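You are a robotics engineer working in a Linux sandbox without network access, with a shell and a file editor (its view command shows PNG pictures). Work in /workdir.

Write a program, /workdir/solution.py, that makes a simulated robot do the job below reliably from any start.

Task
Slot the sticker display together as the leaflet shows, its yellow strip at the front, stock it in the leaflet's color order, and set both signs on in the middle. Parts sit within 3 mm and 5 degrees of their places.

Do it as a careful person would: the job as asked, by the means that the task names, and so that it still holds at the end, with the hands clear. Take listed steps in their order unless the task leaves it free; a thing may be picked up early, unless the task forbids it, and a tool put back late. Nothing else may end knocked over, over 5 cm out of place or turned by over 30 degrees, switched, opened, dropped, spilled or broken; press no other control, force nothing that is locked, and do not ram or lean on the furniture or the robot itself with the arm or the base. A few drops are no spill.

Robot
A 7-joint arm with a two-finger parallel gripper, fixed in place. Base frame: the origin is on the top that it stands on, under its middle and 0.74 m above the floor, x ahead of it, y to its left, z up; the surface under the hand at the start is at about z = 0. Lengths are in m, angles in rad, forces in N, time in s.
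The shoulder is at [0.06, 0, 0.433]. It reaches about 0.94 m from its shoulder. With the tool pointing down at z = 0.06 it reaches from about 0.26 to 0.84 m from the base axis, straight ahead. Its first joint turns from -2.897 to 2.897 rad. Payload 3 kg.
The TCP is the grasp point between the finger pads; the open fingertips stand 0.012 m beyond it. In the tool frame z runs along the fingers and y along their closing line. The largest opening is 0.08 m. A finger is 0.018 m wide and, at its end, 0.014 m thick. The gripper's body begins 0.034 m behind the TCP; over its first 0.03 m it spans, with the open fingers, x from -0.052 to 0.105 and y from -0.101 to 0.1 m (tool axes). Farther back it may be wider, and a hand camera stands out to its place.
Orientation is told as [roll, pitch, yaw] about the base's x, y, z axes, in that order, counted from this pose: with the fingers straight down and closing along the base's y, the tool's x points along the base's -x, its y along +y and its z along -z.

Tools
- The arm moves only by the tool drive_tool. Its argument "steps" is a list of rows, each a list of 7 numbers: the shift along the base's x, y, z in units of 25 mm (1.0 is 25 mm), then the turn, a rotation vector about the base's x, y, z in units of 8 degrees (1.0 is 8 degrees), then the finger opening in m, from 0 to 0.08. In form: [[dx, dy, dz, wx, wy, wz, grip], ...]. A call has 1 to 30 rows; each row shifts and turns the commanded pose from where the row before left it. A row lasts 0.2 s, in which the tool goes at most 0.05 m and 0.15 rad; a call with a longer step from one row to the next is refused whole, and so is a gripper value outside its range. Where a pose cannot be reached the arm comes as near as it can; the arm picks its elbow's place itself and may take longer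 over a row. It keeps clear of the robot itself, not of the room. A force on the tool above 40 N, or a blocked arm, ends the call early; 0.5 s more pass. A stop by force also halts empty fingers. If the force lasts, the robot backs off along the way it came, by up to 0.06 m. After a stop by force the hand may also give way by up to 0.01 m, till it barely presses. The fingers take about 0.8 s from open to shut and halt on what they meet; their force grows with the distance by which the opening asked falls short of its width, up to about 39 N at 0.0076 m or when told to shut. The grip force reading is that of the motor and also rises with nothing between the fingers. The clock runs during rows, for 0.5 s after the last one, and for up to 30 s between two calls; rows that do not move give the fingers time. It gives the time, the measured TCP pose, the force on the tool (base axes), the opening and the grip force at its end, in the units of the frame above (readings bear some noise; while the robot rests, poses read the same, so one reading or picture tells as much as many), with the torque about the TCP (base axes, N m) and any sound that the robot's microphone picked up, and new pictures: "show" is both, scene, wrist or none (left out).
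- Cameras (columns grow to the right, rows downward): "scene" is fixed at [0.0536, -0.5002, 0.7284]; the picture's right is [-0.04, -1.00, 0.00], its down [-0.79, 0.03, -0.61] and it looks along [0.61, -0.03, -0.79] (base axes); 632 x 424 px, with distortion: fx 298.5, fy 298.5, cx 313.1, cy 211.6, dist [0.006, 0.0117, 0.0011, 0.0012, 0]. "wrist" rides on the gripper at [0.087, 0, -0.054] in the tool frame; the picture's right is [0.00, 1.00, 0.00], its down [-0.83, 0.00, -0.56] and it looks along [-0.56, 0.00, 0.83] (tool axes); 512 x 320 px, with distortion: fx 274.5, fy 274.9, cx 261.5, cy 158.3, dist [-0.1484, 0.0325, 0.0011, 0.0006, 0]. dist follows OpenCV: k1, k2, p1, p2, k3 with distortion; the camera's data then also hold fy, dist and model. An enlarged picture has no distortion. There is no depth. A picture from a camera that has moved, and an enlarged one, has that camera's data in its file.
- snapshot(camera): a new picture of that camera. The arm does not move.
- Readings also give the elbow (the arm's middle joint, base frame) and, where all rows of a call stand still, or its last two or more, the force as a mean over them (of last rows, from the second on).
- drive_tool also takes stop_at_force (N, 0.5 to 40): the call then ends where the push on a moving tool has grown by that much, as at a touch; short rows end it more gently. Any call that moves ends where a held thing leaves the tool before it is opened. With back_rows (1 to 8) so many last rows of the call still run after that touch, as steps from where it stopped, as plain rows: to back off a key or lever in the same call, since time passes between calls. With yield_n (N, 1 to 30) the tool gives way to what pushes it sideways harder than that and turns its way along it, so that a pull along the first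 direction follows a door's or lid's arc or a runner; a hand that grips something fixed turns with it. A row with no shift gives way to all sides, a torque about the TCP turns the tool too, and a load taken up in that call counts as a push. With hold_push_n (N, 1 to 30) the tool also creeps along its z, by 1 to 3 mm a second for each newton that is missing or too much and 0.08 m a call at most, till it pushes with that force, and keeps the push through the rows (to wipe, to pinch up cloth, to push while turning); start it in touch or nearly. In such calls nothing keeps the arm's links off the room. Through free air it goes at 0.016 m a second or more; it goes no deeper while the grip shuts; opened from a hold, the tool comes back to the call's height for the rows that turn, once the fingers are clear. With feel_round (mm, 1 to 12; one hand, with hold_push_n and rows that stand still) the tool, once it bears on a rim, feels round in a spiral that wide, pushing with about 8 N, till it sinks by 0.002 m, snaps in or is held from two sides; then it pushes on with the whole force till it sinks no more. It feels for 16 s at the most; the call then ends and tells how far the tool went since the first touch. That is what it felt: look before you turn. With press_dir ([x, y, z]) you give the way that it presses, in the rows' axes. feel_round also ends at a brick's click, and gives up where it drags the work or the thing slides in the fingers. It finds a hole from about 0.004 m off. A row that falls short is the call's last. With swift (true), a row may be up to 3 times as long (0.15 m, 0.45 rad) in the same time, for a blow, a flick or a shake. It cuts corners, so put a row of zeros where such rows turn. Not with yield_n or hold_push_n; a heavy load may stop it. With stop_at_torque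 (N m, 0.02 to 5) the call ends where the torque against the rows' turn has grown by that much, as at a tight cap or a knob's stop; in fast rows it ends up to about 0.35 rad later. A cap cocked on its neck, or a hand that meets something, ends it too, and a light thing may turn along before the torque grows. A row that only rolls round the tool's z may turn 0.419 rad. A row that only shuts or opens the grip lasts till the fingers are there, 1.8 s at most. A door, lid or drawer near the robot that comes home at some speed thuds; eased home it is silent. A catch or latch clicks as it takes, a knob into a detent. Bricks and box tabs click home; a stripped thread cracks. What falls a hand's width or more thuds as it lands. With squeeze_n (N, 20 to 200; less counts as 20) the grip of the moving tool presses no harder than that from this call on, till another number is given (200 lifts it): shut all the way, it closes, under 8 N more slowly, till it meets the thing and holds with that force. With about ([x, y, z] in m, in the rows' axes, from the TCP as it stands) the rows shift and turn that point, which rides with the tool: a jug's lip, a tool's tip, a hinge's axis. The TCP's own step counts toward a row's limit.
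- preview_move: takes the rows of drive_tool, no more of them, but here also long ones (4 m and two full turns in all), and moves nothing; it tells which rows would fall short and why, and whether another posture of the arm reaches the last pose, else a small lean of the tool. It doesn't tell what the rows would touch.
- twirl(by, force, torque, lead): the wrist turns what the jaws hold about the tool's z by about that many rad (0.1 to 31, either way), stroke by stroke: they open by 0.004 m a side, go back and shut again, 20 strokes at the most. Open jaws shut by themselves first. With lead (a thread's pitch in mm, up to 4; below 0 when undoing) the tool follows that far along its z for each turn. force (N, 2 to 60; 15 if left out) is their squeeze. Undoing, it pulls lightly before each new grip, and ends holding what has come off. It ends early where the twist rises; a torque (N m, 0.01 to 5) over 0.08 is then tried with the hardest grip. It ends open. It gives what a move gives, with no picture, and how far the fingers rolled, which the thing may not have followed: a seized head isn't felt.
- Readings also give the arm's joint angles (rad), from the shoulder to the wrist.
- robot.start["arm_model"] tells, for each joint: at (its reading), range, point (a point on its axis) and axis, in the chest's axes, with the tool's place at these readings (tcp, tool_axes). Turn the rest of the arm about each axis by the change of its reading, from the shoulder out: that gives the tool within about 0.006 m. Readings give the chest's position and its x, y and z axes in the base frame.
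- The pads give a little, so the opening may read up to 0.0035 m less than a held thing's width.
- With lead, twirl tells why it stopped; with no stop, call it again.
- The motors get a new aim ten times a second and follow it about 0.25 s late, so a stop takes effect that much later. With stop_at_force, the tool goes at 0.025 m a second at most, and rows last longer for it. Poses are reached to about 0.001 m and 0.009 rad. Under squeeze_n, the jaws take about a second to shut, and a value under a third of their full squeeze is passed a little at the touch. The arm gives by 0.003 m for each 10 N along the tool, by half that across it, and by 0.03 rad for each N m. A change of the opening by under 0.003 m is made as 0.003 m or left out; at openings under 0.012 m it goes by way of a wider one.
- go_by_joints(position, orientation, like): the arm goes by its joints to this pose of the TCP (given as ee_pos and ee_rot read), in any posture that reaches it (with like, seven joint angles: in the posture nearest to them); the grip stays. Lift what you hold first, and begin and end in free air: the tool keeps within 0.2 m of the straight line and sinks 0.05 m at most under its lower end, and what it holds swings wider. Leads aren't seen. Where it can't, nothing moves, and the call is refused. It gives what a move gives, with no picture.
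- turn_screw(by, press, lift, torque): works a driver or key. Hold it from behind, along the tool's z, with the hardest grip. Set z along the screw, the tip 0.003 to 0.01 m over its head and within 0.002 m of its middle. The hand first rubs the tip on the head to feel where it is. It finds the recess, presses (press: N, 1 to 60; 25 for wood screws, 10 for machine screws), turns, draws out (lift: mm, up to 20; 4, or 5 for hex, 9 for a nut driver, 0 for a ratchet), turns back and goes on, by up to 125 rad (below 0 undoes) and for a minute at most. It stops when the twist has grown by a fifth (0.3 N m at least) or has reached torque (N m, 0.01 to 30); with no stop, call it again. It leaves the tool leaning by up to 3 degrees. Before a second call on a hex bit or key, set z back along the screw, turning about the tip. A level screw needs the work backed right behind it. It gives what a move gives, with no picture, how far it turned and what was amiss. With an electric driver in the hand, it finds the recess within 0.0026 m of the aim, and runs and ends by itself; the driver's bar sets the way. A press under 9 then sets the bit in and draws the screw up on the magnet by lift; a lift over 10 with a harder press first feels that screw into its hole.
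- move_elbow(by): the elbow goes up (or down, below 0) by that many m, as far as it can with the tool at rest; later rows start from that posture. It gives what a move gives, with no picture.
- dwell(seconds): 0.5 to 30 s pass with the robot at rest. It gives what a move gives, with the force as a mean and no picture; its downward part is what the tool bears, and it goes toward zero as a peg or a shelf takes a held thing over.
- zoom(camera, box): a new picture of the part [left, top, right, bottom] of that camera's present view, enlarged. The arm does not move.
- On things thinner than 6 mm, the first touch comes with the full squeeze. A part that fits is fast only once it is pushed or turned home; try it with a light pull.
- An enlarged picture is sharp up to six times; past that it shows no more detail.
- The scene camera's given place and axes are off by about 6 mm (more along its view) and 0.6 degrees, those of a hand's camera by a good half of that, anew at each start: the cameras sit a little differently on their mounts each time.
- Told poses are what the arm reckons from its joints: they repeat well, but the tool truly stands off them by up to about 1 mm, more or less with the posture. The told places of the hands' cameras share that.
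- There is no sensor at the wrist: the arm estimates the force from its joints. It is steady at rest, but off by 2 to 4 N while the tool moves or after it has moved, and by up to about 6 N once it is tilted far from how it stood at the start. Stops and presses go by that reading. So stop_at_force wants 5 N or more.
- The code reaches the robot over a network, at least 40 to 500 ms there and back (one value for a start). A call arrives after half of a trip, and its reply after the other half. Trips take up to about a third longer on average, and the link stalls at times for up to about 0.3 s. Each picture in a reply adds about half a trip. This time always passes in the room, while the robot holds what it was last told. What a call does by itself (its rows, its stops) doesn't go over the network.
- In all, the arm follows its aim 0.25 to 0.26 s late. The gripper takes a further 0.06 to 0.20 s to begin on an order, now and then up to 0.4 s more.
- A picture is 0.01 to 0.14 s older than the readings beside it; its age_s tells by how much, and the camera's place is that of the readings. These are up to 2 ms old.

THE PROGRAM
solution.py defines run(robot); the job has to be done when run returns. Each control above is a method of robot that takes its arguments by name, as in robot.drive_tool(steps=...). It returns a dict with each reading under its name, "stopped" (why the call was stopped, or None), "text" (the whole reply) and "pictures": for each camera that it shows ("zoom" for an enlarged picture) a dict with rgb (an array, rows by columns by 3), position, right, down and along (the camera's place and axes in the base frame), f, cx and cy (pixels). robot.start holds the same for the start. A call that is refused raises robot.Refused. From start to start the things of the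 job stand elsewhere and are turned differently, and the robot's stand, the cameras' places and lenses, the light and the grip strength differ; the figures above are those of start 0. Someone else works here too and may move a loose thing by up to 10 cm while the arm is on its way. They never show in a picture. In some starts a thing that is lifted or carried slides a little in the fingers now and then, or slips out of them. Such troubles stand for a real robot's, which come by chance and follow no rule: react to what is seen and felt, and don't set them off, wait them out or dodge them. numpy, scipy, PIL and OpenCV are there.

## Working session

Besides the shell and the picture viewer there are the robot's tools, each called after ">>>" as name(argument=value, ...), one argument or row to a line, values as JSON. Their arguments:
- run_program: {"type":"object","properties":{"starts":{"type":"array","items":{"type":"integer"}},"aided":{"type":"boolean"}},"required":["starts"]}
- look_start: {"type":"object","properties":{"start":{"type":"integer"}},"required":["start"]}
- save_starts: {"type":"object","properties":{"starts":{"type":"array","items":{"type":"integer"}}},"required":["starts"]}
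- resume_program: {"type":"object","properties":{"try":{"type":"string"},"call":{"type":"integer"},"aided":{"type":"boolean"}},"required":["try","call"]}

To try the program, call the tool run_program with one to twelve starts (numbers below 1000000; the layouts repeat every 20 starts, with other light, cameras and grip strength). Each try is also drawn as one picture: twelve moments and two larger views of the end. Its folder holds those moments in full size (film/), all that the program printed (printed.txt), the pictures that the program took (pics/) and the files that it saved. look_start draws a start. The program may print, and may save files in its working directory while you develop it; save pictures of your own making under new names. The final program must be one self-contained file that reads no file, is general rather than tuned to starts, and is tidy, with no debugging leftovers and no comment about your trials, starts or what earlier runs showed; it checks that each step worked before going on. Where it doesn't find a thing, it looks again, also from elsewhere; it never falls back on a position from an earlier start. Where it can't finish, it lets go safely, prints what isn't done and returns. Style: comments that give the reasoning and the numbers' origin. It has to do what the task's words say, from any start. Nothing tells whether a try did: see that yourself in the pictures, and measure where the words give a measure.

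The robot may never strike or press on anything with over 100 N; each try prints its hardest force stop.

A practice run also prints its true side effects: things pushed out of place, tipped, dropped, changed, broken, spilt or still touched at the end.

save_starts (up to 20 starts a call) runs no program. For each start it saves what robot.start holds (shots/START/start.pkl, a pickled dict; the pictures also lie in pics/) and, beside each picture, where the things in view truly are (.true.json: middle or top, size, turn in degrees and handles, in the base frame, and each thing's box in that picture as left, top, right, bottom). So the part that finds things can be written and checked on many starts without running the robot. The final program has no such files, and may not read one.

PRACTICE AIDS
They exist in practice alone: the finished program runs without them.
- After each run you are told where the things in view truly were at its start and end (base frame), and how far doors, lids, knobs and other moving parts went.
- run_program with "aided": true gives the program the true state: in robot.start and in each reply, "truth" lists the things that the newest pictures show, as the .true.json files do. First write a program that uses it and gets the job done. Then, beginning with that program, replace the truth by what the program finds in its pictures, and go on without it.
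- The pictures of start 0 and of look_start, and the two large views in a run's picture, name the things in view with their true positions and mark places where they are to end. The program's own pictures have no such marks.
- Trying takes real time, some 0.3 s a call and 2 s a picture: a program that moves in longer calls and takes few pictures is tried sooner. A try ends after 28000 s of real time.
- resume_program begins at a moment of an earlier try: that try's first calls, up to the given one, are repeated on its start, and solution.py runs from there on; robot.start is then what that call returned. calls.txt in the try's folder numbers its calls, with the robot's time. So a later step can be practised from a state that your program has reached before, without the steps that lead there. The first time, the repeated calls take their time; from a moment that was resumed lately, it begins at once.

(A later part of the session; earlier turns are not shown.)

```bash
cd /workdir; head -c 29500 src/60_job.py
```

```text
# ----------------------------------------------------------------------------
# The job
# ----------------------------------------------------------------------------

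TOUCH = 6           # N; the force reading wanders by up to 4 while the arm moves
SEATED = 0.004      # half the shortest way in (a slot's 8 mm): a part that touches lower than this is home
SLID = 0.0075       # one that stops twice this low, past all rims, is home too: it has slid down between the pads
TIME_ALLOWED = 2100 # s, three times what the job takes


class Job(Bench):
    def __init__(self, robot):
        super().__init__(robot)
        self.structure, self.stock, (self.small_sign, header) = frame_parts(), boxes(), signs()
        self.small_sign.carrier, header.carrier = self.structure[4], self.structure[7]
        self.sequence = self.structure + [self.small_sign, *self.stock.values(), header]
        self.parts = list(self.sequence)

    # ---- keeping track

    def refit(self, part, view):
        """Brings a resting part's pose up to date, if the view bears that out. Returns the merit."""
        before = part.pose
        merit = refine(part, [view], self.backdrop(part), inverse(part.pose) @ frame(part.middle),
                       [0.002, 0.002, 0, 0, 0, 0.03], [0.008, 0.008, 0, 0, 0, 0.12])
        part.pose = part.pose if merit > GOOD else before
        return merit

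    def track(self, part, view, exactly=True):
        """Checks a resting part against a view. Returns whether it is there, or None if the view can't tell."""
        if not view.shows(view.project(apply(part.pose, part.shape.corners))).any():
            return None
        match, seen = agreement(part, [view], self.backdrop(part))
        if seen < 0.4:
            return None
        if match > 0.4 and not exactly or self.refit(part, view) > GOOD:
            return True
        return None if match > 0 else False

    def notice(self, view):
        """Checks the loose parts against a view: someone may have moved one, out of sight or into it."""
        for part in self.parts:
            if part.pose is None or part.placed or part is self.held:
                continue
            distance = np.linalg.norm((part.middle - self.arm.pose[:3, 3])[:2])
            there = self.track(part, view, distance < 0.13)
            if there is False:
                self.lose(part)
            elif there is None and distance < 0.25:
                if (np.linalg.norm(self.stray_colour(part, [view]) - part.middle, axis=1) < 0.13).sum() > 100:
                    self.seek(part, [view], SURE, part.stances[:1])
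        for part in self.parts:
            if part.pose is None:
                self.seek(part, [view], SURE)
        self.bare.add(view, self.things())

    def make_out(self, part, views):
        """Whether these views show the part for sure, or else a close look at the two largest patches of its colour does."""
        if self.seek(part, views, SURE):
            return True
        spots = self.stray_colour(part, views)
        for _ in range(2):
            if len(spots) < 10:
                break
            some = spots[::1 + len(spots) // 200]
            company = np.linalg.norm(some[:, None] - some, axis=2) < 0.04
            spot = some[company[company.sum(1).argmax()]].mean(0)
            if self.study(part, spot):
                return True
            spots = spots[np.linalg.norm(spots - spot, axis=1) > 0.08]
        return False

    def find(self, part):
        """Looks round where the part was last seen, then all over the mat."""
        part.may_lie = True
        for azimuth in (0, 120, 240) if part.last_seen is not None else ():
            view = self.look_at(part.last_seen, heading(part.last_seen) / DEG + azimuth, 75, 0.38)
            if view and self.make_out(part, [view]):
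                return
        part.last_seen = None
        if not any(self.make_out(part, self.sweep(turned)) for turned in (0, 60)):
            raise Trouble(f"the {part.name} was not found")

    def sight_display(self, view=None):
        """Refits the base together with what is on it, as the arm's reckoning differs from pose to pose.
        Returns False if it had to be searched for."""
        group = [self.base] + [part for part in self.parts if part.placed]
        seats = [inverse(self.base.pose) @ thing.pose for thing in group]

        def fits(view):
            spread = [0.0015, 0.0015, 0.0005, 0.0005, 0.0005, 0.005]
            return fit(group, [view], self.backdrop(*group), self.base.pose, spread, (5, 3, 2, 2))[0] > 0.5

        if view and fits(view):
            return True
        for azimuth in (90, 30, 150):
            view = self.look_at(self.base.middle, self.facing + azimuth, 70, 0.4)
            if view and fits(view):
                return False
            merit, pose = search(self.base, [view] if view else [], self.backdrop(*group), [stance(self.base.shape, np.eye(4))],
                                 within(self.base.middle, 0.25, lambda points: self.level))
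            if merit > LIKELY:
                for thing, seat in zip(group, seats):
                    thing.pose = frame([*pose[:2, 3], self.base.pose[2, 3]]) @ turn(EZ, heading(pose[:3, 0])) @ seat
                if fits(view):
                    return False
        raise Trouble("the display is not where it was")

    def sight_held(self, view):
        """Finds how the part sits in the fingers: it can slide and swivel between the pads, but little else."""
        part = self.held
        merit = refine(part, [view], self.backdrop(part), self.grasp,
                       [0.001, 0.0002, 0.0005, 0.003, 0.008, 0.003], [0.005, 0.0002, 0.005, 0.003, 0.08, 0.003],
                       [shift(z=-drop * MM) @ part.pose for drop in (5, 10, 15)]
                       + [self.arm.pose @ turn(EY, swivel * DEG) @ inverse(self.grasp) for swivel in (-5, 5)])
        self.grasp = inverse(part.pose) @ self.arm.pose
        return merit

    def inspect(self, part, views):
        """Whether the views bear out that the part is in its place."""
        before = part.pose
        if refine(part, views, self.backdrop(part), frame(part.shape.middle),
                  [0.001, 0.0007, 0.0005, 0.005, 0.005, 0.01], [0.005, 0.002, 0.005, 0.05, 0.05, 0.03]) < GOOD:
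            part.pose = before
            return False
        self.tell_from_twin(part, views)
        return self.sits_right(part)

    def confirm(self, part, went_well):
        """Checks a part that has just been let go. The view from above may mislead,
        so it is enough only for a part that went straight in."""
        place, views = self.nearest_place(part), []
        seat = inverse(self.base.pose) @ shift(z=place[2, 3] - part.pose[2, 3]) @ part.pose
        for azimuth in (None, 50, 130):
            view = self.snap() if azimuth is None else self.look_at(part.middle, self.facing + azimuth, 56, 0.26)
            if view and self.sight_display(view):
                views.append(view)
                part.pose = self.base.pose @ seat
                if (went_well or azimuth) and self.inspect(part, views):
                    return True
        part.in_doubt = True
        return False

    def places(self, part):
        """The poses in which the part is in its place."""
        place = self.base.pose @ shift(*np.array(part.place) * MM)
        if part.carrier and part.carrier.placed:    # a rail has some play in its notches
            place = place @ shift(y=apply(inverse(place), apply(part.carrier.pose, part.carrier.shape.size[2] * EZ))[1])
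        return [place @ turn(EZ, angle * DEG) for angle in part.turns]

    def nearest_place(self, part):
        return min(self.places(part), key=lambda place: apart(place, part.pose)[1])

    def sits_right(self, part):
        """The task allows 3 mm and 5 degrees; a fifth of that is kept for the error of the measure."""
        middle = frame(part.shape.middle)
        distance, angle = apart(self.nearest_place(part) @ middle, part.pose @ middle)
        return distance < 0.0024 and angle < 4 * DEG

    # ---- choosing what to do

    def parking(self, part, rests, needed):
        """Stops on bare mat. If the part has to make room for some hands, it may stay at those that do so."""
        def appeal(spots):
            """Easy reach, room for the hand beside the display, and not by the table's edge in front of it."""
            on_base = apply(inverse(self.base.pose), spots)
            cost = (3 * np.maximum(0, abs(np.linalg.norm(spots, axis=1) - 0.56) - 0.12)
                    + np.maximum(0, 0.21 - np.linalg.norm(on_base, axis=1)) + 2 * np.maximum(0, -0.07 - on_base[:, 1]))
            if needed:
                nearest = np.min([np.linalg.norm((spots - tool[:3, 3])[:, :2], axis=1) for tool, _ in needed], axis=0)
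                cost += 2.5 * np.maximum(0, 0.17 - nearest)
            return -0.2 * cost

        def makes_room(pose):
            points = apply(pose, part.shape.skin[::8])
            return all(distances_to_blocks(apply(inverse(tool), points), hand_blocks(gap)).min() > 0.015
                       and distances_to_wrist(points, tool).min() > 0.01 for tool, gap in needed)

        return [Stop(pose, 0.4 - 10 * merit + 0.5 * apart(pose, part.pose)[0],
                     CARRY_PRICE * (k > 0) if needed is not None and makes_room(pose) else np.inf)
                for k, resting in enumerate(rests)
                for pose, merit in self.bare.free_poses(part.shape, stance(part.shape, resting), self.things(part), appeal)]

    def in_holders(self, part):
        """Stops on end in the empty holders, for a fallen plate. It is put there leaning, so it settles a known way."""
        poses = [turn(EZ, yaw) @ turn(axis, part.prop_lean * DEG) @ stance(part.shape, on_end)
                 for yaw, axis, on_end in itertools.product((0, np.pi), (EX, -EX), ON_END)]
        return [Stop(other.holder.pose @ pose, 0.5, np.inf, "holder") for other in self.parts for pose in poses
                if other.holder in self.holders and (other.placed or other is part)]

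    def plan(self, part, needed=None, pinned=()):
        """The next carry toward getting the part to its place, or only out of the way of some needed hands.
        It may be that of a neighbour that has to make room first. None if there is no way."""
        grasps = [self.held_by._replace(tool=self.grasp, width=self.held_gap + 0.001, roll=0)] if self.held else part.grasps
        stops = [Stop(place, 0, 0, "home") for place in self.places(part)] if needed is None else []
        carry = stops and Chains(self, part, grasps, stops, []).first_carry()
        if carry and carry.price < 2 * CARRY_PRICE:     # no longer chain can be cheaper
            return carry
        stops += self.parking(part, [UPRIGHT] if part.upright else part.rests, needed)
        if part.prop_lean and not part.upright and needed is None:
            stops += self.in_holders(part)
        carry = self.first_of_chain(part, grasps, stops, needed, pinned)
        if carry or part.upright or self.held:
            return carry
        # No grasp fits it squarely as it leans there. Let go on bare mat, it will lie flat.
        # If it is propped up, the fingertips may reach lower than it does.
        raised = shift(z=np.clip(part.bottom - self.level, 0, 0.015))
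        stops = [stop._replace(kind="dump", pose=raised @ stop.pose)
                 for stop in self.parking(part, [frame(axes=part.pose[:3, :3])], needed or [])]
        grasps = rough_grasps(part, self.floor(part.middle), self.base.pose[:3, 0])
        return self.first_of_chain(part, grasps, stops, needed, pinned)

    def foresee(self, part):
        """Notes whether the finished frame, and 3 mm more behind it, would leave the hand no way to this part."""
        poses = [other.pose for other in self.structure]
        for other in self.structure:
            other.pose, other.placed = frame(0.003 * self.base.pose[:3, 1]) @ self.places(other)[0], True
        part.shut_in = part.pose is not None and self.plan(part, []) is None
        for other, pose in zip(self.structure, poses):
            other.pose, other.placed = pose, False

    def next_carry(self, wanted):
        """A sign that would be shut in is fetched out before the first side goes in."""
        sign = self.small_sign
        return wanted is self.structure[2] and sign.shut_in and sign.pose is not None and self.plan(sign, []) or self.plan(wanted)

    def first_of_chain(self, part, grasps, stops, needed, pinned):
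        """Pinned parts stay where they are: they wait for this one, or can't be moved."""
        pinned = [*pinned, part]
        while grasps and stops:
            loose = [other for other in self.parts if not (other.placed or other in pinned or self.held or len(pinned) > 3)]
            carry = Chains(self, part, grasps, stops, loose).first_carry()
            if not carry or not carry.blockers:
                return carry
            if first := self.plan(carry.blockers[0], (needed or []) + carry.hands, pinned):
                return first
            pinned.append(carry.blockers[0])
        return None

    # ---- taking and putting

    def make_sure_of(self, part):
        if part.pose is not None and part.in_doubt:
            spot = part.middle
            if np.linalg.norm(spot - self.base.middle) < 0.15:      # what went wrong there may have moved the display
                self.sight_display()
            if not self.study(part, spot):
                part.last_seen = spot
        if part.pose is None:
            self.find(part)
        if part.in_doubt and not self.study(part, part.middle):
            raise Trouble(f"the {part.name} could not be made out")

    def approach(self, wanted):
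        """Looks from above the grasp till the plan stands, and returns its first carry.
        None if the part turns out to be in its place."""
        self.unwind()
        for attempt in range(7):
            for part in self.parts:
                # What has gone from sight may now stand in the hand's way.
                if part is wanted or part.pose is None and part.last_seen is not None:
                    self.make_sure_of(part)
            if self.sits_right(wanted):
                return None
            carry = self.next_carry(wanted)
            if carry is None:
                wanted.in_doubt = True
                raise Trouble(f"there is no way to grip the {wanted.name}")
            if carry.part.in_doubt:
                self.make_sure_of(carry.part)
                continue
            over = self.aloft(carry.grasp.over(carry.part.pose, 0.02))
            distance, angle = apart(self.arm.pose, over)
            self.arm.grip = carry.opening
            if attempt and distance < 0.03 and angle < 0.3:
                return carry
            self.travel(over)
            self.notice(self.snap())
        raise Trouble(f"the {wanted.name} does not keep still")

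    def close_in(self, part, grasp):
        """Comes down till the fingertips are just over the part, and looks once more."""
        near = grasp.over(part.pose, 0.02)
        self.move(self.column(near, (self.arm.pose - near)[2, 3])[::-1] + [near], pace=0.03)
        view = self.snap()
        if agreement(part, [view], self.backdrop(part))[1] > 0.4 and self.refit(part, view) < POOR:
            part.in_doubt = True
        distance, angle = apart(near, grasp.over(part.pose, 0.02))
        if part.in_doubt or distance > 0.004 or angle > 4 * DEG:
            raise Trouble("it is not where it was seen")

    def take(self, part, grasp):
        """Grips the part and lifts it."""
        arm, tool = self.arm, grasp.over(part.pose)
        try:
            self.move([grasp.over(part.pose, 0.015), shift(z=grasp.feel) @ tool], pace=0.005, stop_at_force=2 * TOUCH)
            if grasp.feel:
                arm.follow([shift(z=-grasp.feel) @ tool], pace=0.001, stop_at_force=TOUCH)
            arm.set_grip(0.0, squeeze_n=200 if part.firm else 20)       # no limit, or the least that the gripper offers
            if not max(grasp.width - 0.0045, 0.0006) < arm.gap < grasp.width + 0.002:
                raise Trouble(f"the fingers closed to {arm.gap / MM:.0f} mm")
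        except Trouble:
            self.mishaps.append(tool)
            part.in_doubt = True
            raise
        # The pads centre the part and square it; the rest of the hand's error stays in the grasp.
        self.grasp = grasp.tool @ twist(untwist(inverse(tool) @ arm.pose) * [1, 0, 1, 0, 1, 0])
        self.held, self.held_by, self.held_gap, self.taken_from = part, grasp, arm.gap, part.pose
        part.shut_in = False
        self.move(self.column(arm.pose, 0.02), pace=0.008)
        # What stands by itself is better put back than carried with half the pads off it.
        if not (part.holder or part.carrier):
            self.sight_held(self.snap())
            if apart(self.grasp, grasp.tool)[0] > 0.007:
                self.set_down(self.taken_from, grasp.gap)
                raise Trouble("it slid in the fingers")

    def hover(self, pose):
        """Holds the part at this pose. Returns a view of what is below, and whether it shows the part for certain."""
        arm, over = self.arm, pose @ self.grasp
        if np.linalg.norm((arm.pose - over)[:2, 3]) < 0.01 and apart(arm.pose, over)[1] < 0.2:
            self.move([shift(z=max(0, (over - arm.pose)[2, 3])) @ arm.commanded, over], pace=0.01)
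        else:
            self.travel(over)
        view = self.snap()
        return view, self.sight_held(view) > POOR

    def beside(self, goal, offsets):
        """The goal, moved by these frames about its own origin and along the display's axes."""
        site = frame(goal[:3, 3], self.base.pose[:3, :3])
        return site @ offsets @ inverse(site) @ goal

    def lower(self, goal, way, aside=(0, 0, 0), landed_at=None):
        """Brings the held part down a way, so many mm aside, till it touches. If it has landed on something, it is
        lifted off that first. Returns how far it is above the goal."""
        lift, touched = ([], []) if landed_at is None else ([shift(z=0.002) @ self.arm.commanded], [landed_at / MM])
        path = self.beside(goal, shift(*np.multiply(aside, MM)) @ way.frames(touched)) @ self.grasp
        self.arm.follow([*lift, *path], pace=0.005, stop_at_force=TOUCH)
        self.check_hold()
        return (self.held.pose - goal)[2, 3]

    def work_in(self, goal, way):
        """The tightest fits leave 0.4 mm a side, and the arm's aim has steps of 1 mm. So a part that lands on a rim
        is tried a little to one side. Returns how far it stayed above the goal: at first, and in the end."""
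        aside, nudges = np.zeros(3), [sign * nudge for nudge in way.nudges for sign in (1, -1)]
        first = height = self.lower(goal, way)
        # A stop where there is no rim may be the force reading's own doing.
        tries = [aside] * int(min(abs(height / MM - rim) for rim in way.rims) > 2.5) + nudges
        while height > SEATED and tries:
            before, nudge = height, tries.pop(0)
            height = self.lower(goal, way, aside + nudge, height)
            if height < before - 0.003:     # past one rim, on to the next
                aside, tries = aside + nudge, list(nudges)
            elif height < min(SLID, (min(way.rims) - 2.5) * MM):
                return first, 0.0
        return first, height

    def insert(self, part, goal):
        """Brings the held part home, with a new look before each round of tries. Returns whether it went straight in."""
        seat = inverse(self.base.pose) @ goal
        for attempt in range(3):
            view, seen = self.hover(self.beside(self.base.pose @ seat, shift(z=0.012) @ part.way.frames()[0]))
            if not seen:
                raise Trouble("it is not seen in the fingers")
            if self.sight_display(view):
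                first, last = self.work_in(self.nearest_place(part), part.way)
                if last <= SEATED:
                    return abs(first) < 0.0015 and not attempt
        self.mishaps.append(self.base.pose @ seat @ self.grasp)
        raise Trouble(f"the {part.name} does not go in")

    def set_down(self, goal, gap, way=STRAIGHT_DOWN):
        """Lowers the held part to a pose on the floor. It settles there, however it sat in the fingers."""
        part = self.held
        if not len(way.nudges):
            self.lower(goal, way)
        elif self.work_in(goal, way)[1] > SEATED:
            self.mishaps.append(goal @ self.grasp)
            raise Trouble("it does not go into the holder")
        self.let_go(gap)
        part.pose = goal

    def let_go(self, gap):
        leaving, self.held = self.held_by.leaving(self.held.pose), None
        self.arm.set_grip(gap)
        off = leaving @ self.arm.commanded
        self.move([off] + self.column(off, 0.06), pace=0.015)

    def advance(self, wanted):
        """One carry toward getting this part into its place."""
        carry = self.approach(wanted)
        if carry is None:
            wanted.placed = True
            return
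        part, grasp, goal, kind = carry.part, carry.grasp, carry.stop.pose, carry.stop.kind
        self.close_in(part, grasp)
        self.take(part, grasp)
        if kind == "home":
            went_well = self.insert(part, goal)
            self.let_go(grasp.gap)
            part.placed = self.confirm(part, went_well)
        else:
            view, seen = self.hover(shift(z=0.03) @ goal)
            self.notice(view)
            self.set_down(goal, grasp.gap, INTO_HOLDER if kind == "holder" else STRAIGHT_DOWN)
            part.in_doubt = kind != "mat" or not seen
            if kind == "dump":      # a setback, or it might go on for ever
                raise Trouble("it cannot be gripped squarely")

    def recover(self):
        """After a step that failed: leaves the hand empty and in free air."""
        arm = self.arm
        if not self.held:
            arm.set_grip(max(arm.grip, arm.gap + 0.008, 0.0122))
        arm.follow(self.column(arm.commanded, (self.aloft(arm.pose) - arm.pose)[2, 3]), pace=0.015)
        self.check_hold()
        if self.held:
            carry = self.plan(self.held, needed=[])
            goal = carry.stop.pose if carry else self.taken_from
            self.travel(shift(z=0.03) @ goal @ self.grasp)
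            self.held.in_doubt = True
            self.set_down(goal, max(self.held_gap + 0.01, 0.0122))

    def see_to(self, part):
        """Tries till the part is in its place, or six tries have gone wrong."""
        reason, setbacks = "it does not sit right", 0
        for _ in range(14):
            if part.placed or setbacks == 6:
                break
            if self.arm.reading["time_s"] > TIME_ALLOWED:
                reason = "the time is up"
                break
            try:
                if self.held:
                    self.recover()
                self.advance(part)
            except Trouble as trouble:
                reason, setbacks = str(trouble), setbacks + 1
                with contextlib.suppress(Trouble):
                    self.recover()
        if not part.placed:
            print(f"The {part.name} is given up for now: {reason}.")

    def review(self):
        """Looks the whole display over from two sides. A part in doubt gets views of its own."""
        views = [self.look_at(self.around(0, 0, 0.05), self.facing + azimuth, 56, 0.3) for azimuth in (55, 125)]
        views = [view for view in views if view and self.sight_display(view)]
        for part in self.parts:
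            if part.placed and views and agreement(part, views, self.backdrop(part))[1] > 0.4:
                before = part.pose
                if self.inspect(part, views) or self.confirm(part, False):
                    continue
                if part in self.structure:      # the rest pins it by now
                    part.pose = before
                    print(f"The {part.name} may be out of its place.")
                else:
                    part.placed = False

    def prepare(self):
        """Finds everything, and lists the parts in the order of the leaflet's steps."""
        views = self.survey()
        self.find_parts(views)
        self.foresee(self.small_sign)
        order = self.read_leaflet()
        self.sequence[9:-1] = [assign(self.stock[order[row, column]], row, column) for row in range(3) for column in (2, 1, 0)]

    def assemble(self):
        for part in self.sequence:
            self.see_to(part)
            if part in self.structure and not part.placed:      # all that follows rests on it
                return
        self.review()
        for part in self.sequence:
            self.see_to(part)

    def withdraw(self):
        with contextlib.suppress(Trouble):
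            self.recover()
            self.travel(self.aloft(self.arm.pose, 0.1))


def run(robot):
    job = Job(robot)
    try:
        job.prepare()
        job.assemble()
    except Trouble as trouble:
        print(f"Stopped: {trouble}.")
    job.withdraw()
    left = [part.name for part in job.sequence if not part.placed]
    print("Not in place: " + ", ".join(left) + "." if left else "The display is built, stocked and signed.")
```

```bash
cd /workdir; cat dev/off.py; cat /tmp/refind.py; cat /tmp/t8.py; cat /tmp/t7.py; cat build.sh; cat dev/after.sh
```

```text
# offline helpers: load solution + a saved view as a Job
import sys, os, pickle, glob, time
sys.path.insert(0,'/workdir/dev')
exec(''.join(open(f).read() for f in sorted(glob.glob('/workdir/src/*.py'))))
from util import save
class FakeRobot:
    def __init__(s,start): s.start=start
_h=open('/workdir/dev/hooks.py').read(); exec(_h[_h.index('def _restore'):_h.index('def _dump')])
def load_view(run,n=None,kind='view'):
    d0=glob.glob(f'/workdir/runs/{run}')[0]
    f=sorted(glob.glob(d0+'/view*.pkl'))[-1] if n is None else f'{d0}/{kind}{n:03d}.pkl'
    d=pickle.load(open(f,'rb'))
    st=d0+'/start.pkl'
    job=Job(FakeRobot(pickle.load(open(st if os.path.exists(st) else f"/workdir/shots/{int(d0.split('start')[-1])%20}/start.pkl",'rb'))))
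    _restore(job,d); H=d['hand']
    job.arm.read(dict(job.arm.reading,finger_gap=d['gap'])); job.arm.pose=job.arm.aim=H; job.truth=d['truth']
    if 'rgb' not in d: return job,None
    T=d['told']
    view=View(dict(rgb=d['rgb'],position=T[:3,3],right=T[:3,0],down=T[:3,1],along=T[:3,2],f=d['f'],cx=d['centre'][0],cy=d['centre'][1]),job.camera if kind=='view' else Camera(),Thing('hand',fingers_shape(round(d['gap']/MM*2)/2),H))
    return job,view
def draw(view,things,scale=2):
    im=np.clip(view.rgb,0,255).astype(np.uint8); im=cv2.resize(im,None,fx=scale,fy=scale,interpolation=cv2.INTER_CUBIC)
    for t in things:
        P,sl,off=edge_offsets(view,t,[o for o in things if o is not t],2)
        for q,o in zip((view.project(P)+.5)*scale-.5,off): cv2.circle(im,tuple(int(x) for x in np.round(q)),0,(0,255,0) if abs(o)<0.8 else (255,0,255),-1)
    return np.ascontiguousarray(im[::-1,::-1])
def dry_run(job,verbose=True,only=None):
    for w in job.sequence if only is None else [job.by[only]]:
        for k in range(12):
            if w.placed: break
            t=time.time(); c=job.next_carry(w)
            if not c:
                print('   FAIL',w.name,'r %.2f'%np.linalg.norm(w.middle[:2]),f3(apply(inverse(job.base.pose),w.middle),d=0),'t %.1f'%(time.time()-t)); w.pose=job.places(w)[0]; w.placed=True; break
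            part,last,goal=c.part,c.stop.kind=='home',c.stop.pose
            l=lean_of(c.grasp.over(part.pose))/DEG
            if verbose or not last or c.price>4.5 or time.time()-t>2: print('  ',w.name,'|',part.name if part is not w else '','' if last else c.stop.kind.upper()+f3(apply(inverse(job.base.pose),goal[:3,3]),d=0)+str(goal[2,:3].round(1)),f3(c.grasp.tool[:3,3],d=0),'w %.0f'%(c.grasp.width*1000),'lean %.0f %.0f'%(l,lean_of(goal@c.grasp.tool)/DEG),'roll %.0f'%(c.grasp.roll/DEG),'price %.2f open %.0f t %.1f'%(c.price-3,c.opening*1000,time.time()-t))
            if not part.carrier and not part.holder:
                cells=np.argwhere(np.isfinite(job.bare.votes)); job.bare.votes[tuple(cells[np.linalg.norm(job.bare.points(cells)-part.middle*[1,1,0],axis=1)<0.045].T)]=1
            part.pose=goal; part.placed=last; part.shut_in=False
        else: print('   LOOP',w.name)
def f3(v,k=1000,d=1): return "("+" ".join(f"{x*k:.{d}f}" for x in np.ravel(v))+")"
def six(T):
    s=untwist(T); return f3(s[:3])+f3(s[3:],1/DEG)
if __name__=='__main__':
    # off.py run scale cols n n n : overlays with the poses known at the next saved view
    run,scale,cols=sys.argv[1],int(sys.argv[2]),int(sys.argv[3]); ims=[]
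    for n in sys.argv[4:]:
        job,view=load_view(run,int(n)); ims.append(draw(view,job.things(),scale) if scale>1 else np.ascontiguousarray(view.rgb.astype(np.uint8)[::-1,::-1]))
        cv2.putText(ims[-1],n,(4,14),0,0.5,(255,0,255),1)
    save('a',ims,cols)
exec(open('/workdir/dev/off.py').read().split("if __name__")[0])
def survey_of(run):
    d0=f'/workdir/runs/{run}'; n0=int(sorted(glob.glob(d0+'/state*.pkl'))[0][-7:-4])
    job,_=load_view(run,n0,'state'); was={p.name:p.pose for p in job.parts}
    views=[]
    for f in sorted(glob.glob(d0+'/view*.pkl')):
        n=int(f[-7:-4])
        if n>n0: break
        j,v=load_view(run,n)
        if any(p.pose is not None for p in j.parts): break
        v.camera=job.camera; v.hand.pose=v.told@inverse(job.mount); views.append(v)
    for p in job.parts: p.pose=None; p.in_doubt=False
    job.holders=[]; job.sweep=lambda turned: []
    return job,views,was
_search=search; LOG=[]
def search(thing,*a,**k):
    out=_search(thing,*a,**k); LOG.append((thing.name,out[0],None if out[1] is None else apply(out[1],thing.shape.middle))); return out
if __name__=='__main__' and len(sys.argv)>1:
  for run in sys.argv[1:]:
    job,views,was=survey_of(run); LOG.clear(); job.find_parts(views)
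    print(run,len(views),job.camera.gain.round(2))
    for n,m,p in LOG:
        if 'box' in n or 'sign' in n: print('  ',n,'%.2f'%m,p is not None and f3(p,d=0))
exec(open('/workdir/dev/off.py').read().split("if __name__")[0])
for run in open('/tmp/R20').read().split():
    st=sorted(glob.glob(f'/workdir/runs/{run}/state*.pkl'))
    out=[]
    for k in range(7):
        job,_=load_view(run,int(st[0][-7:-4]),'state')
        for w in job.sequence[:8]: w.pose=job.places(w)[0]; w.placed=True
        p=job.by['small sign']; rng=np.random.default_rng(k)
        if k:
            p.pose=frame([*rng.normal(size=2)*0.002,0])@p.pose@turn(EZ,rng.normal()*0.05); job.leaflet.pose=frame([*rng.normal(size=2)*0.002,0])@job.leaflet.pose
        s=''
        for i in range(5):
            c=job.plan(p)
            if not c: s+='FAIL'; break
            if c.stop.kind=='home': s+='%.0f/%.0f:%.1f'%(lean_of(c.grasp.over(p.pose))/DEG,c.grasp.width*1000,c.price-3); break
            s+='M' if c.part is p else c.part.name[0]; c.part.pose=c.stop.pose
        out.append(s)
    print(run[-3:],*out,flush=True)
exec(open('/tmp/fl.py').read().split("if __name__")[0].replace(".split(\"if ",".split(\"if ")) if 0 else None
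exec(open('/workdir/dev/off.py').read().split("if __name__")[0])
run='024_start89'
st=sorted(glob.glob(f'/workdir/runs/{run}/state*.pkl'))
job,_=load_view(run,int(st[0][-7:-4]),'state')
for w in job.sequence[:8]: w.pose=job.places(w)[0]; w.placed=True
p=job.by['small sign']
print(f3(p.middle,d=0), f3(apply(inverse(job.leaflet.pose),p.middle),d=0), f3(apply(inverse(job.base.pose),p.middle),d=0), (heading(p.pose[:3,0])-heading(job.leaflet.pose[:3,0]))/DEG)
ob=Obstacles(job.things(p))
for g in p.grasps[:30]:
    T=g.over(p.pose)
    d=ob.distances(T,hand_blocks(g.entry_gap)); r=distances_to_wrist(apply(job.leaflet.pose,job.leaflet.shape.skin),T).min()
    J,ok=job.arm.chain.solve([T])
    print(f3(g.tool[:3,3],d=0),'w %.0f'%(g.width*1000),f3(T[:2,2],1,2),ok[0],'hand %.0f %s'%(d.min()*1000,ob.things[d.argmin()].name),'ring %.0f'%(r*1000))
#!/bin/bash
cd /workdir
if [ "$1" = final ]; then cat src/*.py > solution.py; else cat src/*.py dev/hooks.py > solution.py; fi
python -m py_compile solution.py && python -m pyflakes solution.py 2>/dev/null; wc -l solution.py
#!/bin/bash
# after.sh RUN lines [pattern] : log from the first loss on
grep -A400 -m1 "${3:-LOST\|DROPPED}" runs/$1/log.txt | grep -v "held merit\|last look\|unwound\|RECOVER\|  display True\|  display False share 0.[6-9]\|LOST\|slipped out\|inspect.* ok 2\| real [0-9]* cpu\|  seek.*False\|  track.*True" | sed 's/ | time_s.*//; s/ off (.*//; s/ roll 0//; s/ tilt / /' | cut -c1-150 | head -${2:-30}
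```

```bash
cd /workdir; cat /tmp/col3.py; cat dev/hooks.py
```

```text
exec(open('/workdir/dev/off.py').read().split("if __name__")[0])
R=pickle.load(open('/tmp/col0.pkl','rb'))+pickle.load(open('/tmp/col1.pkl','rb'))
R=[x for x in R if x[0] not in (55,51,43,54)] if os.environ.get('NEW') else R
rgb=np.array([x[4] for x in R]); gain=np.array([x[5] for x in R]); own=np.array([x[3] for x in R]); st=np.array([x[0] for x in R]); top=np.array([x[6][2]>0.7 for x in R])
def misfit(rgb,colour,gain,both):
    hue, light = tint(rgb / gain)
    shades = np.concatenate([np.linspace(*pair, 4) for pair in itertools.pairwise(PALETTE[colour])]); out=[]
    for cap in (255/gain,999)[:1+both]:
        hues, lights = tint(np.minimum(shades, cap))
        expected = np.stack([np.interp(light, lights, h) for h in hues.T], -1)
        strength, way, miss = np.linalg.norm(expected, axis=-1), unit(expected), hue - expected
        grain = 0.9 / np.exp(light) / np.sqrt(gain.mean())
        along, across = (miss * way).sum(-1), miss[..., 0] * way[..., 1] - miss[..., 1] * way[..., 0]
        beyond = np.maximum(0, np.maximum(lights[0] - light, light - lights[-1]) - 0.12)
        out.append((along / (0.02 + 0.1 * strength + grain)) ** 2 + (across / (0.008 + 0.035 * strength + grain)) ** 2+ (beyond / 0.12) ** 2)
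    return np.min(out,0)
def table(both):
    M={c:np.zeros(len(R)) for c in PALETTE}
    for s in np.unique(st):
        m=st==s
        for c in PALETTE: M[c][m]=misfit(rgb[m],c,gain[m][0],both)
    best=np.minimum(np.min(list(M.values()),0),12)
    L={c:1/(1+np.exp(np.minimum(M[c]-best-3,30))) for c in M}
    for c in PALETTE:
        if c=='mat': continue
        m=own==c
        print('%7s own %.3f worst %.2f'%(c,L[c][m].mean(),min(L[c][m&(st==s)].mean() for s in np.unique(st[m]))),' as:',' '.join('%s %.2f/%.2f'%(o,L[o][m].mean(),max(L[o][m&(st==s)].mean() for s in np.unique(st[m]))) for o in PALETTE if o!=c and L[o][m].mean()>0.03))
    m=(own=='orange')&top; print('orange tops as brown',[(s,round(L['brown'][m&(st==s)].mean(),2)) for s in np.unique(st[m]) if L['brown'][m&(st==s)].mean()>0.3])
table(False)
PALETTE['orange']=((79,41,6),(115,63,13),(165,91,25),(232,127,44))
PALETTE['yellow']=((84,71,4),(120,101,10),(165,142,24),(229,193,42))
print(); table(True)

# ---- dev hooks (not part of the final program)
import time as _time, pickle as _pickle, traceback as _tb, os as _os, json as _json
_CFG = _json.load(open('/workdir/dev/cfg.json'))
_CFG.update(_CFG.get('per', {}).get(_os.getcwd().split('start')[-1], {}))
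_LOG = open("log.txt", "w"); _JOINTS = open("joints.txt", "w")
_S = dict(n=0, truth=[], job=None, t0=_time.time(), k=0, sim=0)
class _Stop(BaseException): pass
def log(*a):
    print(f"[{_S['n']:3d} {_S['sim']:4.0f}s]", *a, file=_LOG, flush=True)
def _f(v, k=1000, d=1):
    return "(" + " ".join(f"{x*k:.{d}f}" for x in np.ravel(v)) + ")"
def _six(T):
    s = untwist(T); return _f(s[:3]) + _f(s[3:], 1 / DEG)
class _Robot:
    def __init__(self, r, start): self.r = r; self.start = start; self.Refused = r.Refused
    def __getattr__(self, name):
        fn = getattr(self.r, name)
        def call(**kw):
            if _time.time() - _S['t0'] > _CFG['real']: raise _Stop('watchdog')
            if _S['n'] - _S.get('n0', 0) >= _CFG.get('calls', 1e9): raise _Stop('calls')
            out = fn(**kw); _S['n'] += 1; _S['sim'] = out.get('time_s', _S['sim'])
            if out.get('truth'): _S['truth'] = out['truth']
            if name == 'drive_tool':
                _S['text'] = out['text']
                if out['stopped'] and 'stop_at_force' not in kw or out['stopped'] and 'force' not in str(out['stopped']) and 'touch' not in str(out['stopped']): log('STOPPED', out['stopped'], '|', out['text'][:300].replace('\n', ' '))
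            for line in out.get('text', '').split('\n'):
                if 'sound' in line.lower() or 'heard' in line.lower(): log('SOUND', line)
                if 'leant' in line or 'struck' in line or 'outside' in line: log('LEANT', line, out.get('joint angles'))
            if 'joint angles' in out: print(_S['n'], *out['joint angles'], file=_JOINTS, flush=True)
            return out
        return call
def _wrap(cls, name, after=None, before=None):
    fn = getattr(cls, name)
    def w(self, *a, **k):
        ctx = before(self, *a, **k) if before else None
        try: out = fn(self, *a, **k)
        except Trouble as e:
            if not getattr(e, 'logged', 0):
                log('TROUBLE in', name, ':', e); e.logged = 1
                if 'short' in str(e): log('   goal', _f(a[0][-1][:3, 3]) if name == 'move' else '', 'text', _S['text'].replace('\n', ' ')[:900])
            raise
        if after: after(self, ctx, out, *a, **k)
        return out
    setattr(cls, name, w)
def _state(self):
    return dict(gap=self.arm.gap, error=self.camera.error, gain=self.camera.gain, hand=self.arm.pose, reading={k: v for k, v in self.arm.reading.items() if k in ('ee_pos', 'ee_rot', 'finger_gap', 'time_s', 'joint angles')},
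                things={t.name: t.pose for t in self.backdrop() + [self.mat] if t.name != 'holder'}, holders=[(t.shape.size[0], t.pose) for t in self.holders], owners={p.name: p.holder.pose for p in self.parts if p.holder in self.holders}, may_lie=[p.name for p in self.parts if p.may_lie], held_by=self.held_by and tuple(self.held_by), placed=[p.name for p in self.parts if p.placed],
                held=self.held and self.held.name, bare=self.bare.votes.astype(np.float16), grasp=self.grasp, truth=_S['truth'], mount=self.mount, offset=self.arm.offset, held_gap=self.held_gap, taken_from=self.taken_from,
                sequence=[p.name for p in self.sequence], doubt=[p.name for p in self.parts if p.in_doubt], mishaps=self.mishaps, aim=self.arm.aim, last_seen={p.name: p.last_seen for p in self.parts}, grip=self.arm.grip, ceiling=self.unseen)
def _restore(job, d):
    job.by = {t.name: t for t in job.parts + [job.base, job.leaflet, job.mat, job.table, job.pedestal]}
    for name, pose in d['things'].items(): job.by[name].pose = pose
    job.holders = []
    if job.mat.pose is not None: job.level = job.mat.pose[2, 3]
    owners = d.get('owners') or {p.name: P for p, (l, P) in zip(sorted([p for p in job.parts if p.holder], key=lambda part: -len(part.shape.specks) * part.shape.speck_area), d['holders'])}
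    for n, P in owners.items(): job.by[n].holder.pose = P; job.holders.append(job.by[n].holder)
    for n in d.get('may_lie', []): job.by[n].may_lie = True
    job.held_by = d.get('held_by') and Grasp(*d['held_by'])
    for name in d['placed']: job.by[name].placed = True
    job.held = job.by[d['held']] if d['held'] else None; job.grasp = d['grasp']; job.held_gap = d.get('held_gap', d['gap']); job.taken_from = d.get('taken_from')
    job.camera.error, job.camera.gain, job.unseen = d['error'], d['gain'], d.get('ceiling', 0.135)
    job.mount, job.arm.offset, job.arm.grip = d.get('mount', job.mount), d.get('offset', np.zeros(3)), d.get('grip', OPEN)
    job.bare.votes = d['bare'].astype(float)
    if 'sequence' in d: job.sequence = [job.by[n] for n in d['sequence']]
    for i, p in enumerate(job.sequence[9:-1]): assign(p, i // 3, 2 - i % 3)
    for n in d.get('doubt', []): job.by[n].in_doubt = True
    job.mishaps = list(d.get('mishaps', []))
    for n, v in d.get('last_seen', {}).items(): job.by[n].last_seen = v
def _dump(self, view, name):
    _pickle.dump(dict(_state(self), rgb=view.rgb.astype(np.uint8), told=view.told, f=view.f, centre=view.centre), open(f"{name}{_S['n']:03d}.pkl", "wb"))
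_wrap(Bench, 'snap', lambda self, ctx, view, *a, **k: _dump(self, view, 'view'))
def _true(self, part):
    key = {'side': 'side', 'rail': 'rail', 'box': part.name.split()[0]}.get(part.name.split()[1], part.name.split()[0])
    L = _S['truth'] if isinstance(_S['truth'], list) else _S['truth'].get('things', [])
    L = [t for t in L if key in t['name'] and 'centre' in t]
    if not L or part.pose is None: return ''
    t = min(L, key=lambda t: np.linalg.norm(t['centre'] - part.middle))
    return ' TRUE-est ' + _f(self.base.pose[:3, :3].T @ (t['centre'] - part.middle), d=0) + ' tilt %s/%.0f' % (t.get('tilt'), np.arccos(np.clip(part.pose[2, 2], -1, 1)) / DEG) + ' yaw %.0f' % ((t['yaw'] - heading(part.pose[:3, 0]) / DEG + 45) % 90 - 45)
def _track(self, before, out, part, view, *a):
    if out is False or (out and (apart(before, part.pose)[0] > 0.003 or apart(before, part.pose)[1] > 0.05)):
        log('  track', part.name, out, 'merit %.2f' % _S.get('merit', 0), _six(inverse(before) @ part.pose), _true(self, part))
_wrap(Job, 'track', _track, lambda self, part, view, *a: part.pose)
_refine = refine
def refine(*a):
    _S['merit'] = _refine(*a); return _S['merit']
_fit = fit
def fit(*a):
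    out = _fit(*a); _S['share'] = out[0]; return out
_wrap(Bench, 'seek', lambda self, c, out, part, *a, **k: _S.get('started') and log('  seek', part.name, out, out and _f(part.middle), _true(self, part)))
def _sd(self, before, out, view=None):
    d = apart(before, self.base.pose)
    if not out or _S['share'] < 0.8 or d[0] > 0.0007 or d[1] > 0.004: log('  display', out, 'share %.2f' % _S['share'], _six(inverse(before) @ self.base.pose))
_wrap(Job, 'sight_display', _sd, lambda self, view=None: self.base.pose)
def _sh(self, before, out, view):
    log('  held merit %.2f' % out, _six(inverse(before) @ self.grasp), 'gap %.1f' % (self.arm.gap * 1000), _true(self, self.held))
    if _CFG.get('scene') and self.held:
        v = View(self.robot.start['pictures']['scene'], Camera()); u = v.project(self.held.middle)
        u = np.clip(u, (66, 44), (566, 380)); box = [int(x) for x in np.r_[u - (66, 44), u + (66, 44)]]
        _dump(self, View(self.robot.zoom(camera='scene', box=box)['pictures']['zoom'], Camera()), 'scene')
_wrap(Job, 'sight_held', _sh, lambda self, view: self.grasp)
def _lower(self, c, out, goal, *a):
    T = inverse(self.base.pose); r = self.arm.reading
    log('  lower h=%.1f' % (out * 1000), 'off', _f((T[:3, :3] @ (self.held.pose[:3, 3] - goal[:3, 3]))[:2]), 'F', _f(T[:3, :3] @ r['contact_force'], 1, 0), '' if r['stopped'] else 'free', 'LIMIT' if 'limit' in str(r['stopped']) else '')
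_wrap(Job, 'lower', _lower)
def _take(self, c, out, part, grasp):
    log('  took', part.name, _f(grasp.tool[:3, 3], d=0), 'w %.0f open %.0f gap %.1f lean %.0f roll %.0f price %.2f' % (grasp.width * 1000, _S['carry'].opening * 1000, self.arm.gap * 1000, lean_of(self.arm.pose) / DEG, grasp.roll / DEG, _S['carry'].price), 'r %.2f' % np.linalg.norm(self.arm.pose[:2, 3]), c)
def _pre(self, part):
    _S['started'] = 1; log(part.name.upper(), 'real %.0f cpu %.0f j3 %.1f' % (_time.time() - _S['t0'], _time.process_time(), self.arm.reading['joint angles'][2]))
    _pickle.dump(_state(self), open(f"state{_S['n']:03d}.pkl", "wb"))
    if _CFG.get('until', '-') in part.name: raise _Stop('until')
_wrap(Job, 'take', _take, lambda self, part, plan: _true(self, part))
_wrap(Job, 'advance', None, _pre)
_wrap(Job, 'approach', lambda self, c, out, w: (_S.update(carry=out), out is None and log('  already in place')))
_wrap(Job, 'set_down', lambda self, c, out, goal, *a: log('  parked at', _f(apply(inverse(self.base.pose), goal[:3, 3]), d=0), 'up', goal[2, :3].round(1)))
_wrap(Bench, 'lose', None, lambda self, part: log('  LOST', part.name))
_wrap(Arm, 'unwind', lambda self, c, out: log('  unwound', c, self.reading['joint angles']), lambda self: self.reading['joint angles'])
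def _insp(self, c, out, part, views):
    m = frame(part.shape.middle); d = apart(self.nearest_place(part) @ m, part.pose @ m)
    log('  inspect', part.name, 'ok' if out else 'BAD', len(views), 'merit %.2f %.1f mm %.1f deg' % (_S['merit'], d[0] * 1000, d[1] / DEG), _f(apply(inverse(self.base.pose), part.pose[:3, 3]) - np.array(part.place) * MM), _true(self, part))
_wrap(Job, 'inspect', _insp)
def _refit(self, before, out, part, view):
    if part is _S.get('taking'):
        log('  last look %.2f' % out, _six(inverse(before) @ part.pose), _true(self, part))
_wrap(Job, 'refit', _refit, lambda self, part, view: part.pose)
_wrap(Job, 'close_in', lambda *a: _S.update(taking=None), lambda self, part, plan: _S.update(taking=part))
_mbv = merit_by_view
def merit_by_view(*a):
    out = _mbv(*a); _S.setdefault('finds', []).append(round(float(out), 2)); return out
_wrap(Bench, 'judge', lambda self, c, out, part, *a: log('  STUDIED', part.name, out, _S['finds'], out and ('at ' + _f(apply(inverse(self.base.pose), part.middle), d=0) + ' up %s' % part.pose[2, :3].round(2)), _true(self, part)), lambda self, *a: _S.update(finds=[], merit=0))
_wrap(Job, 'recover', None, lambda self: (_S.update(taking=None), log('  RECOVER', self.held and self.held.name)))
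_wrap(Job, 'review', None, lambda self: log('REVIEW'))
_wrap(Job, 'plan', lambda self, c, out, part, *a, **k: (_time.process_time() - c > 2 or not out) and log('  plan', part.name, 'cpu %.1f' % (_time.process_time() - c), out and out.part.name), lambda *a, **k: _time.process_time())
for _n in ('insert', 'hover', 'travel', 'move', 'find', 'make_sure_of'): _wrap(Job, _n)
# drops on purpose: cfg "drops": {part name or "box": share of the carry}
_travel = Job.travel
def _dropping(self, goal):
    want = _CFG.get('drops', {}); key = self.held and next((k for k in want if k in self.held.name and _S.setdefault('dropped', []).count(k) < want[k] and self.held.name not in _S['dropped']), None)
    if key:
        _S['dropped'] += list({key, self.held.name}); path = self.route(goal); rng = np.random.default_rng(_S['n'])
        k = int(len(path) * rng.uniform(*_CFG.get('where', (0.15, 0.7)))); self.arm.follow(path[:k + 1], pace=0.03); g = self.arm.grip
        self.arm.grip = self.arm.gap + 0.004; self.arm.follow(path[k + 1:k + 3] or path[-1:], pace=0.03); self.arm.set_grip(g)
        log('  DROPPED ON PURPOSE', self.held.name, 'from %.0f mm' % ((self.underside(self.arm.pose) - self.level) * 1000)); self.check_hold()
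    _travel(self, goal)
Job.travel = _dropping
_see_to = Job.see_to
Job.see_to = lambda self, part: None if _CFG.get('skip', '-') in part.name else _see_to(self, part)
_run = run
def run(robot):
    start = robot.start
    if 'arm_model' not in start or start['time_s'] > 1:
        def _when(folder, n): return float([l for l in open(f'{folder}/calls.txt') if l.split()[0] == str(n)][0].split()[1])
        folder, n = min(_CFG['resume'], key=lambda r: abs(_when(*r) - start['time_s'])); _S['n'] = n; _S['n0'] = n
        log('RESUMED', folder, n, start.get('time_s'), start.get('joint angles'))
        start = _pickle.load(open(f'{folder}/start.pkl', 'rb'))
        f = f'{folder}/state{n:03d}.pkl'
        d = _pickle.load(open(f if _os.path.exists(f) else f'{folder}/view{n:03d}.pkl', 'rb'))
        def prepare(job):
            _S['started'] = 1; _restore(job, d); job.arm.read(robot.start if 'ee_pos' in robot.start else dict(start, **d['reading'])); job.arm.aim = job.arm.told
            if _CFG.get('exp'): exec(open(_CFG['exp']).read(), dict(globals(), job=job)); raise _Stop('exp')
        Job.prepare = prepare
    _pickle.dump(start, open('start.pkl', 'wb')); log('CFG', _os.getcwd(), _CFG.get('drops'))
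    try: _run(_Robot(robot, start))
    except _Stop as e: log('STOP', e)
    except Exception: log(_tb.format_exc()); raise
    log('END real %.0f' % (_time.time() - _S['t0']))
```

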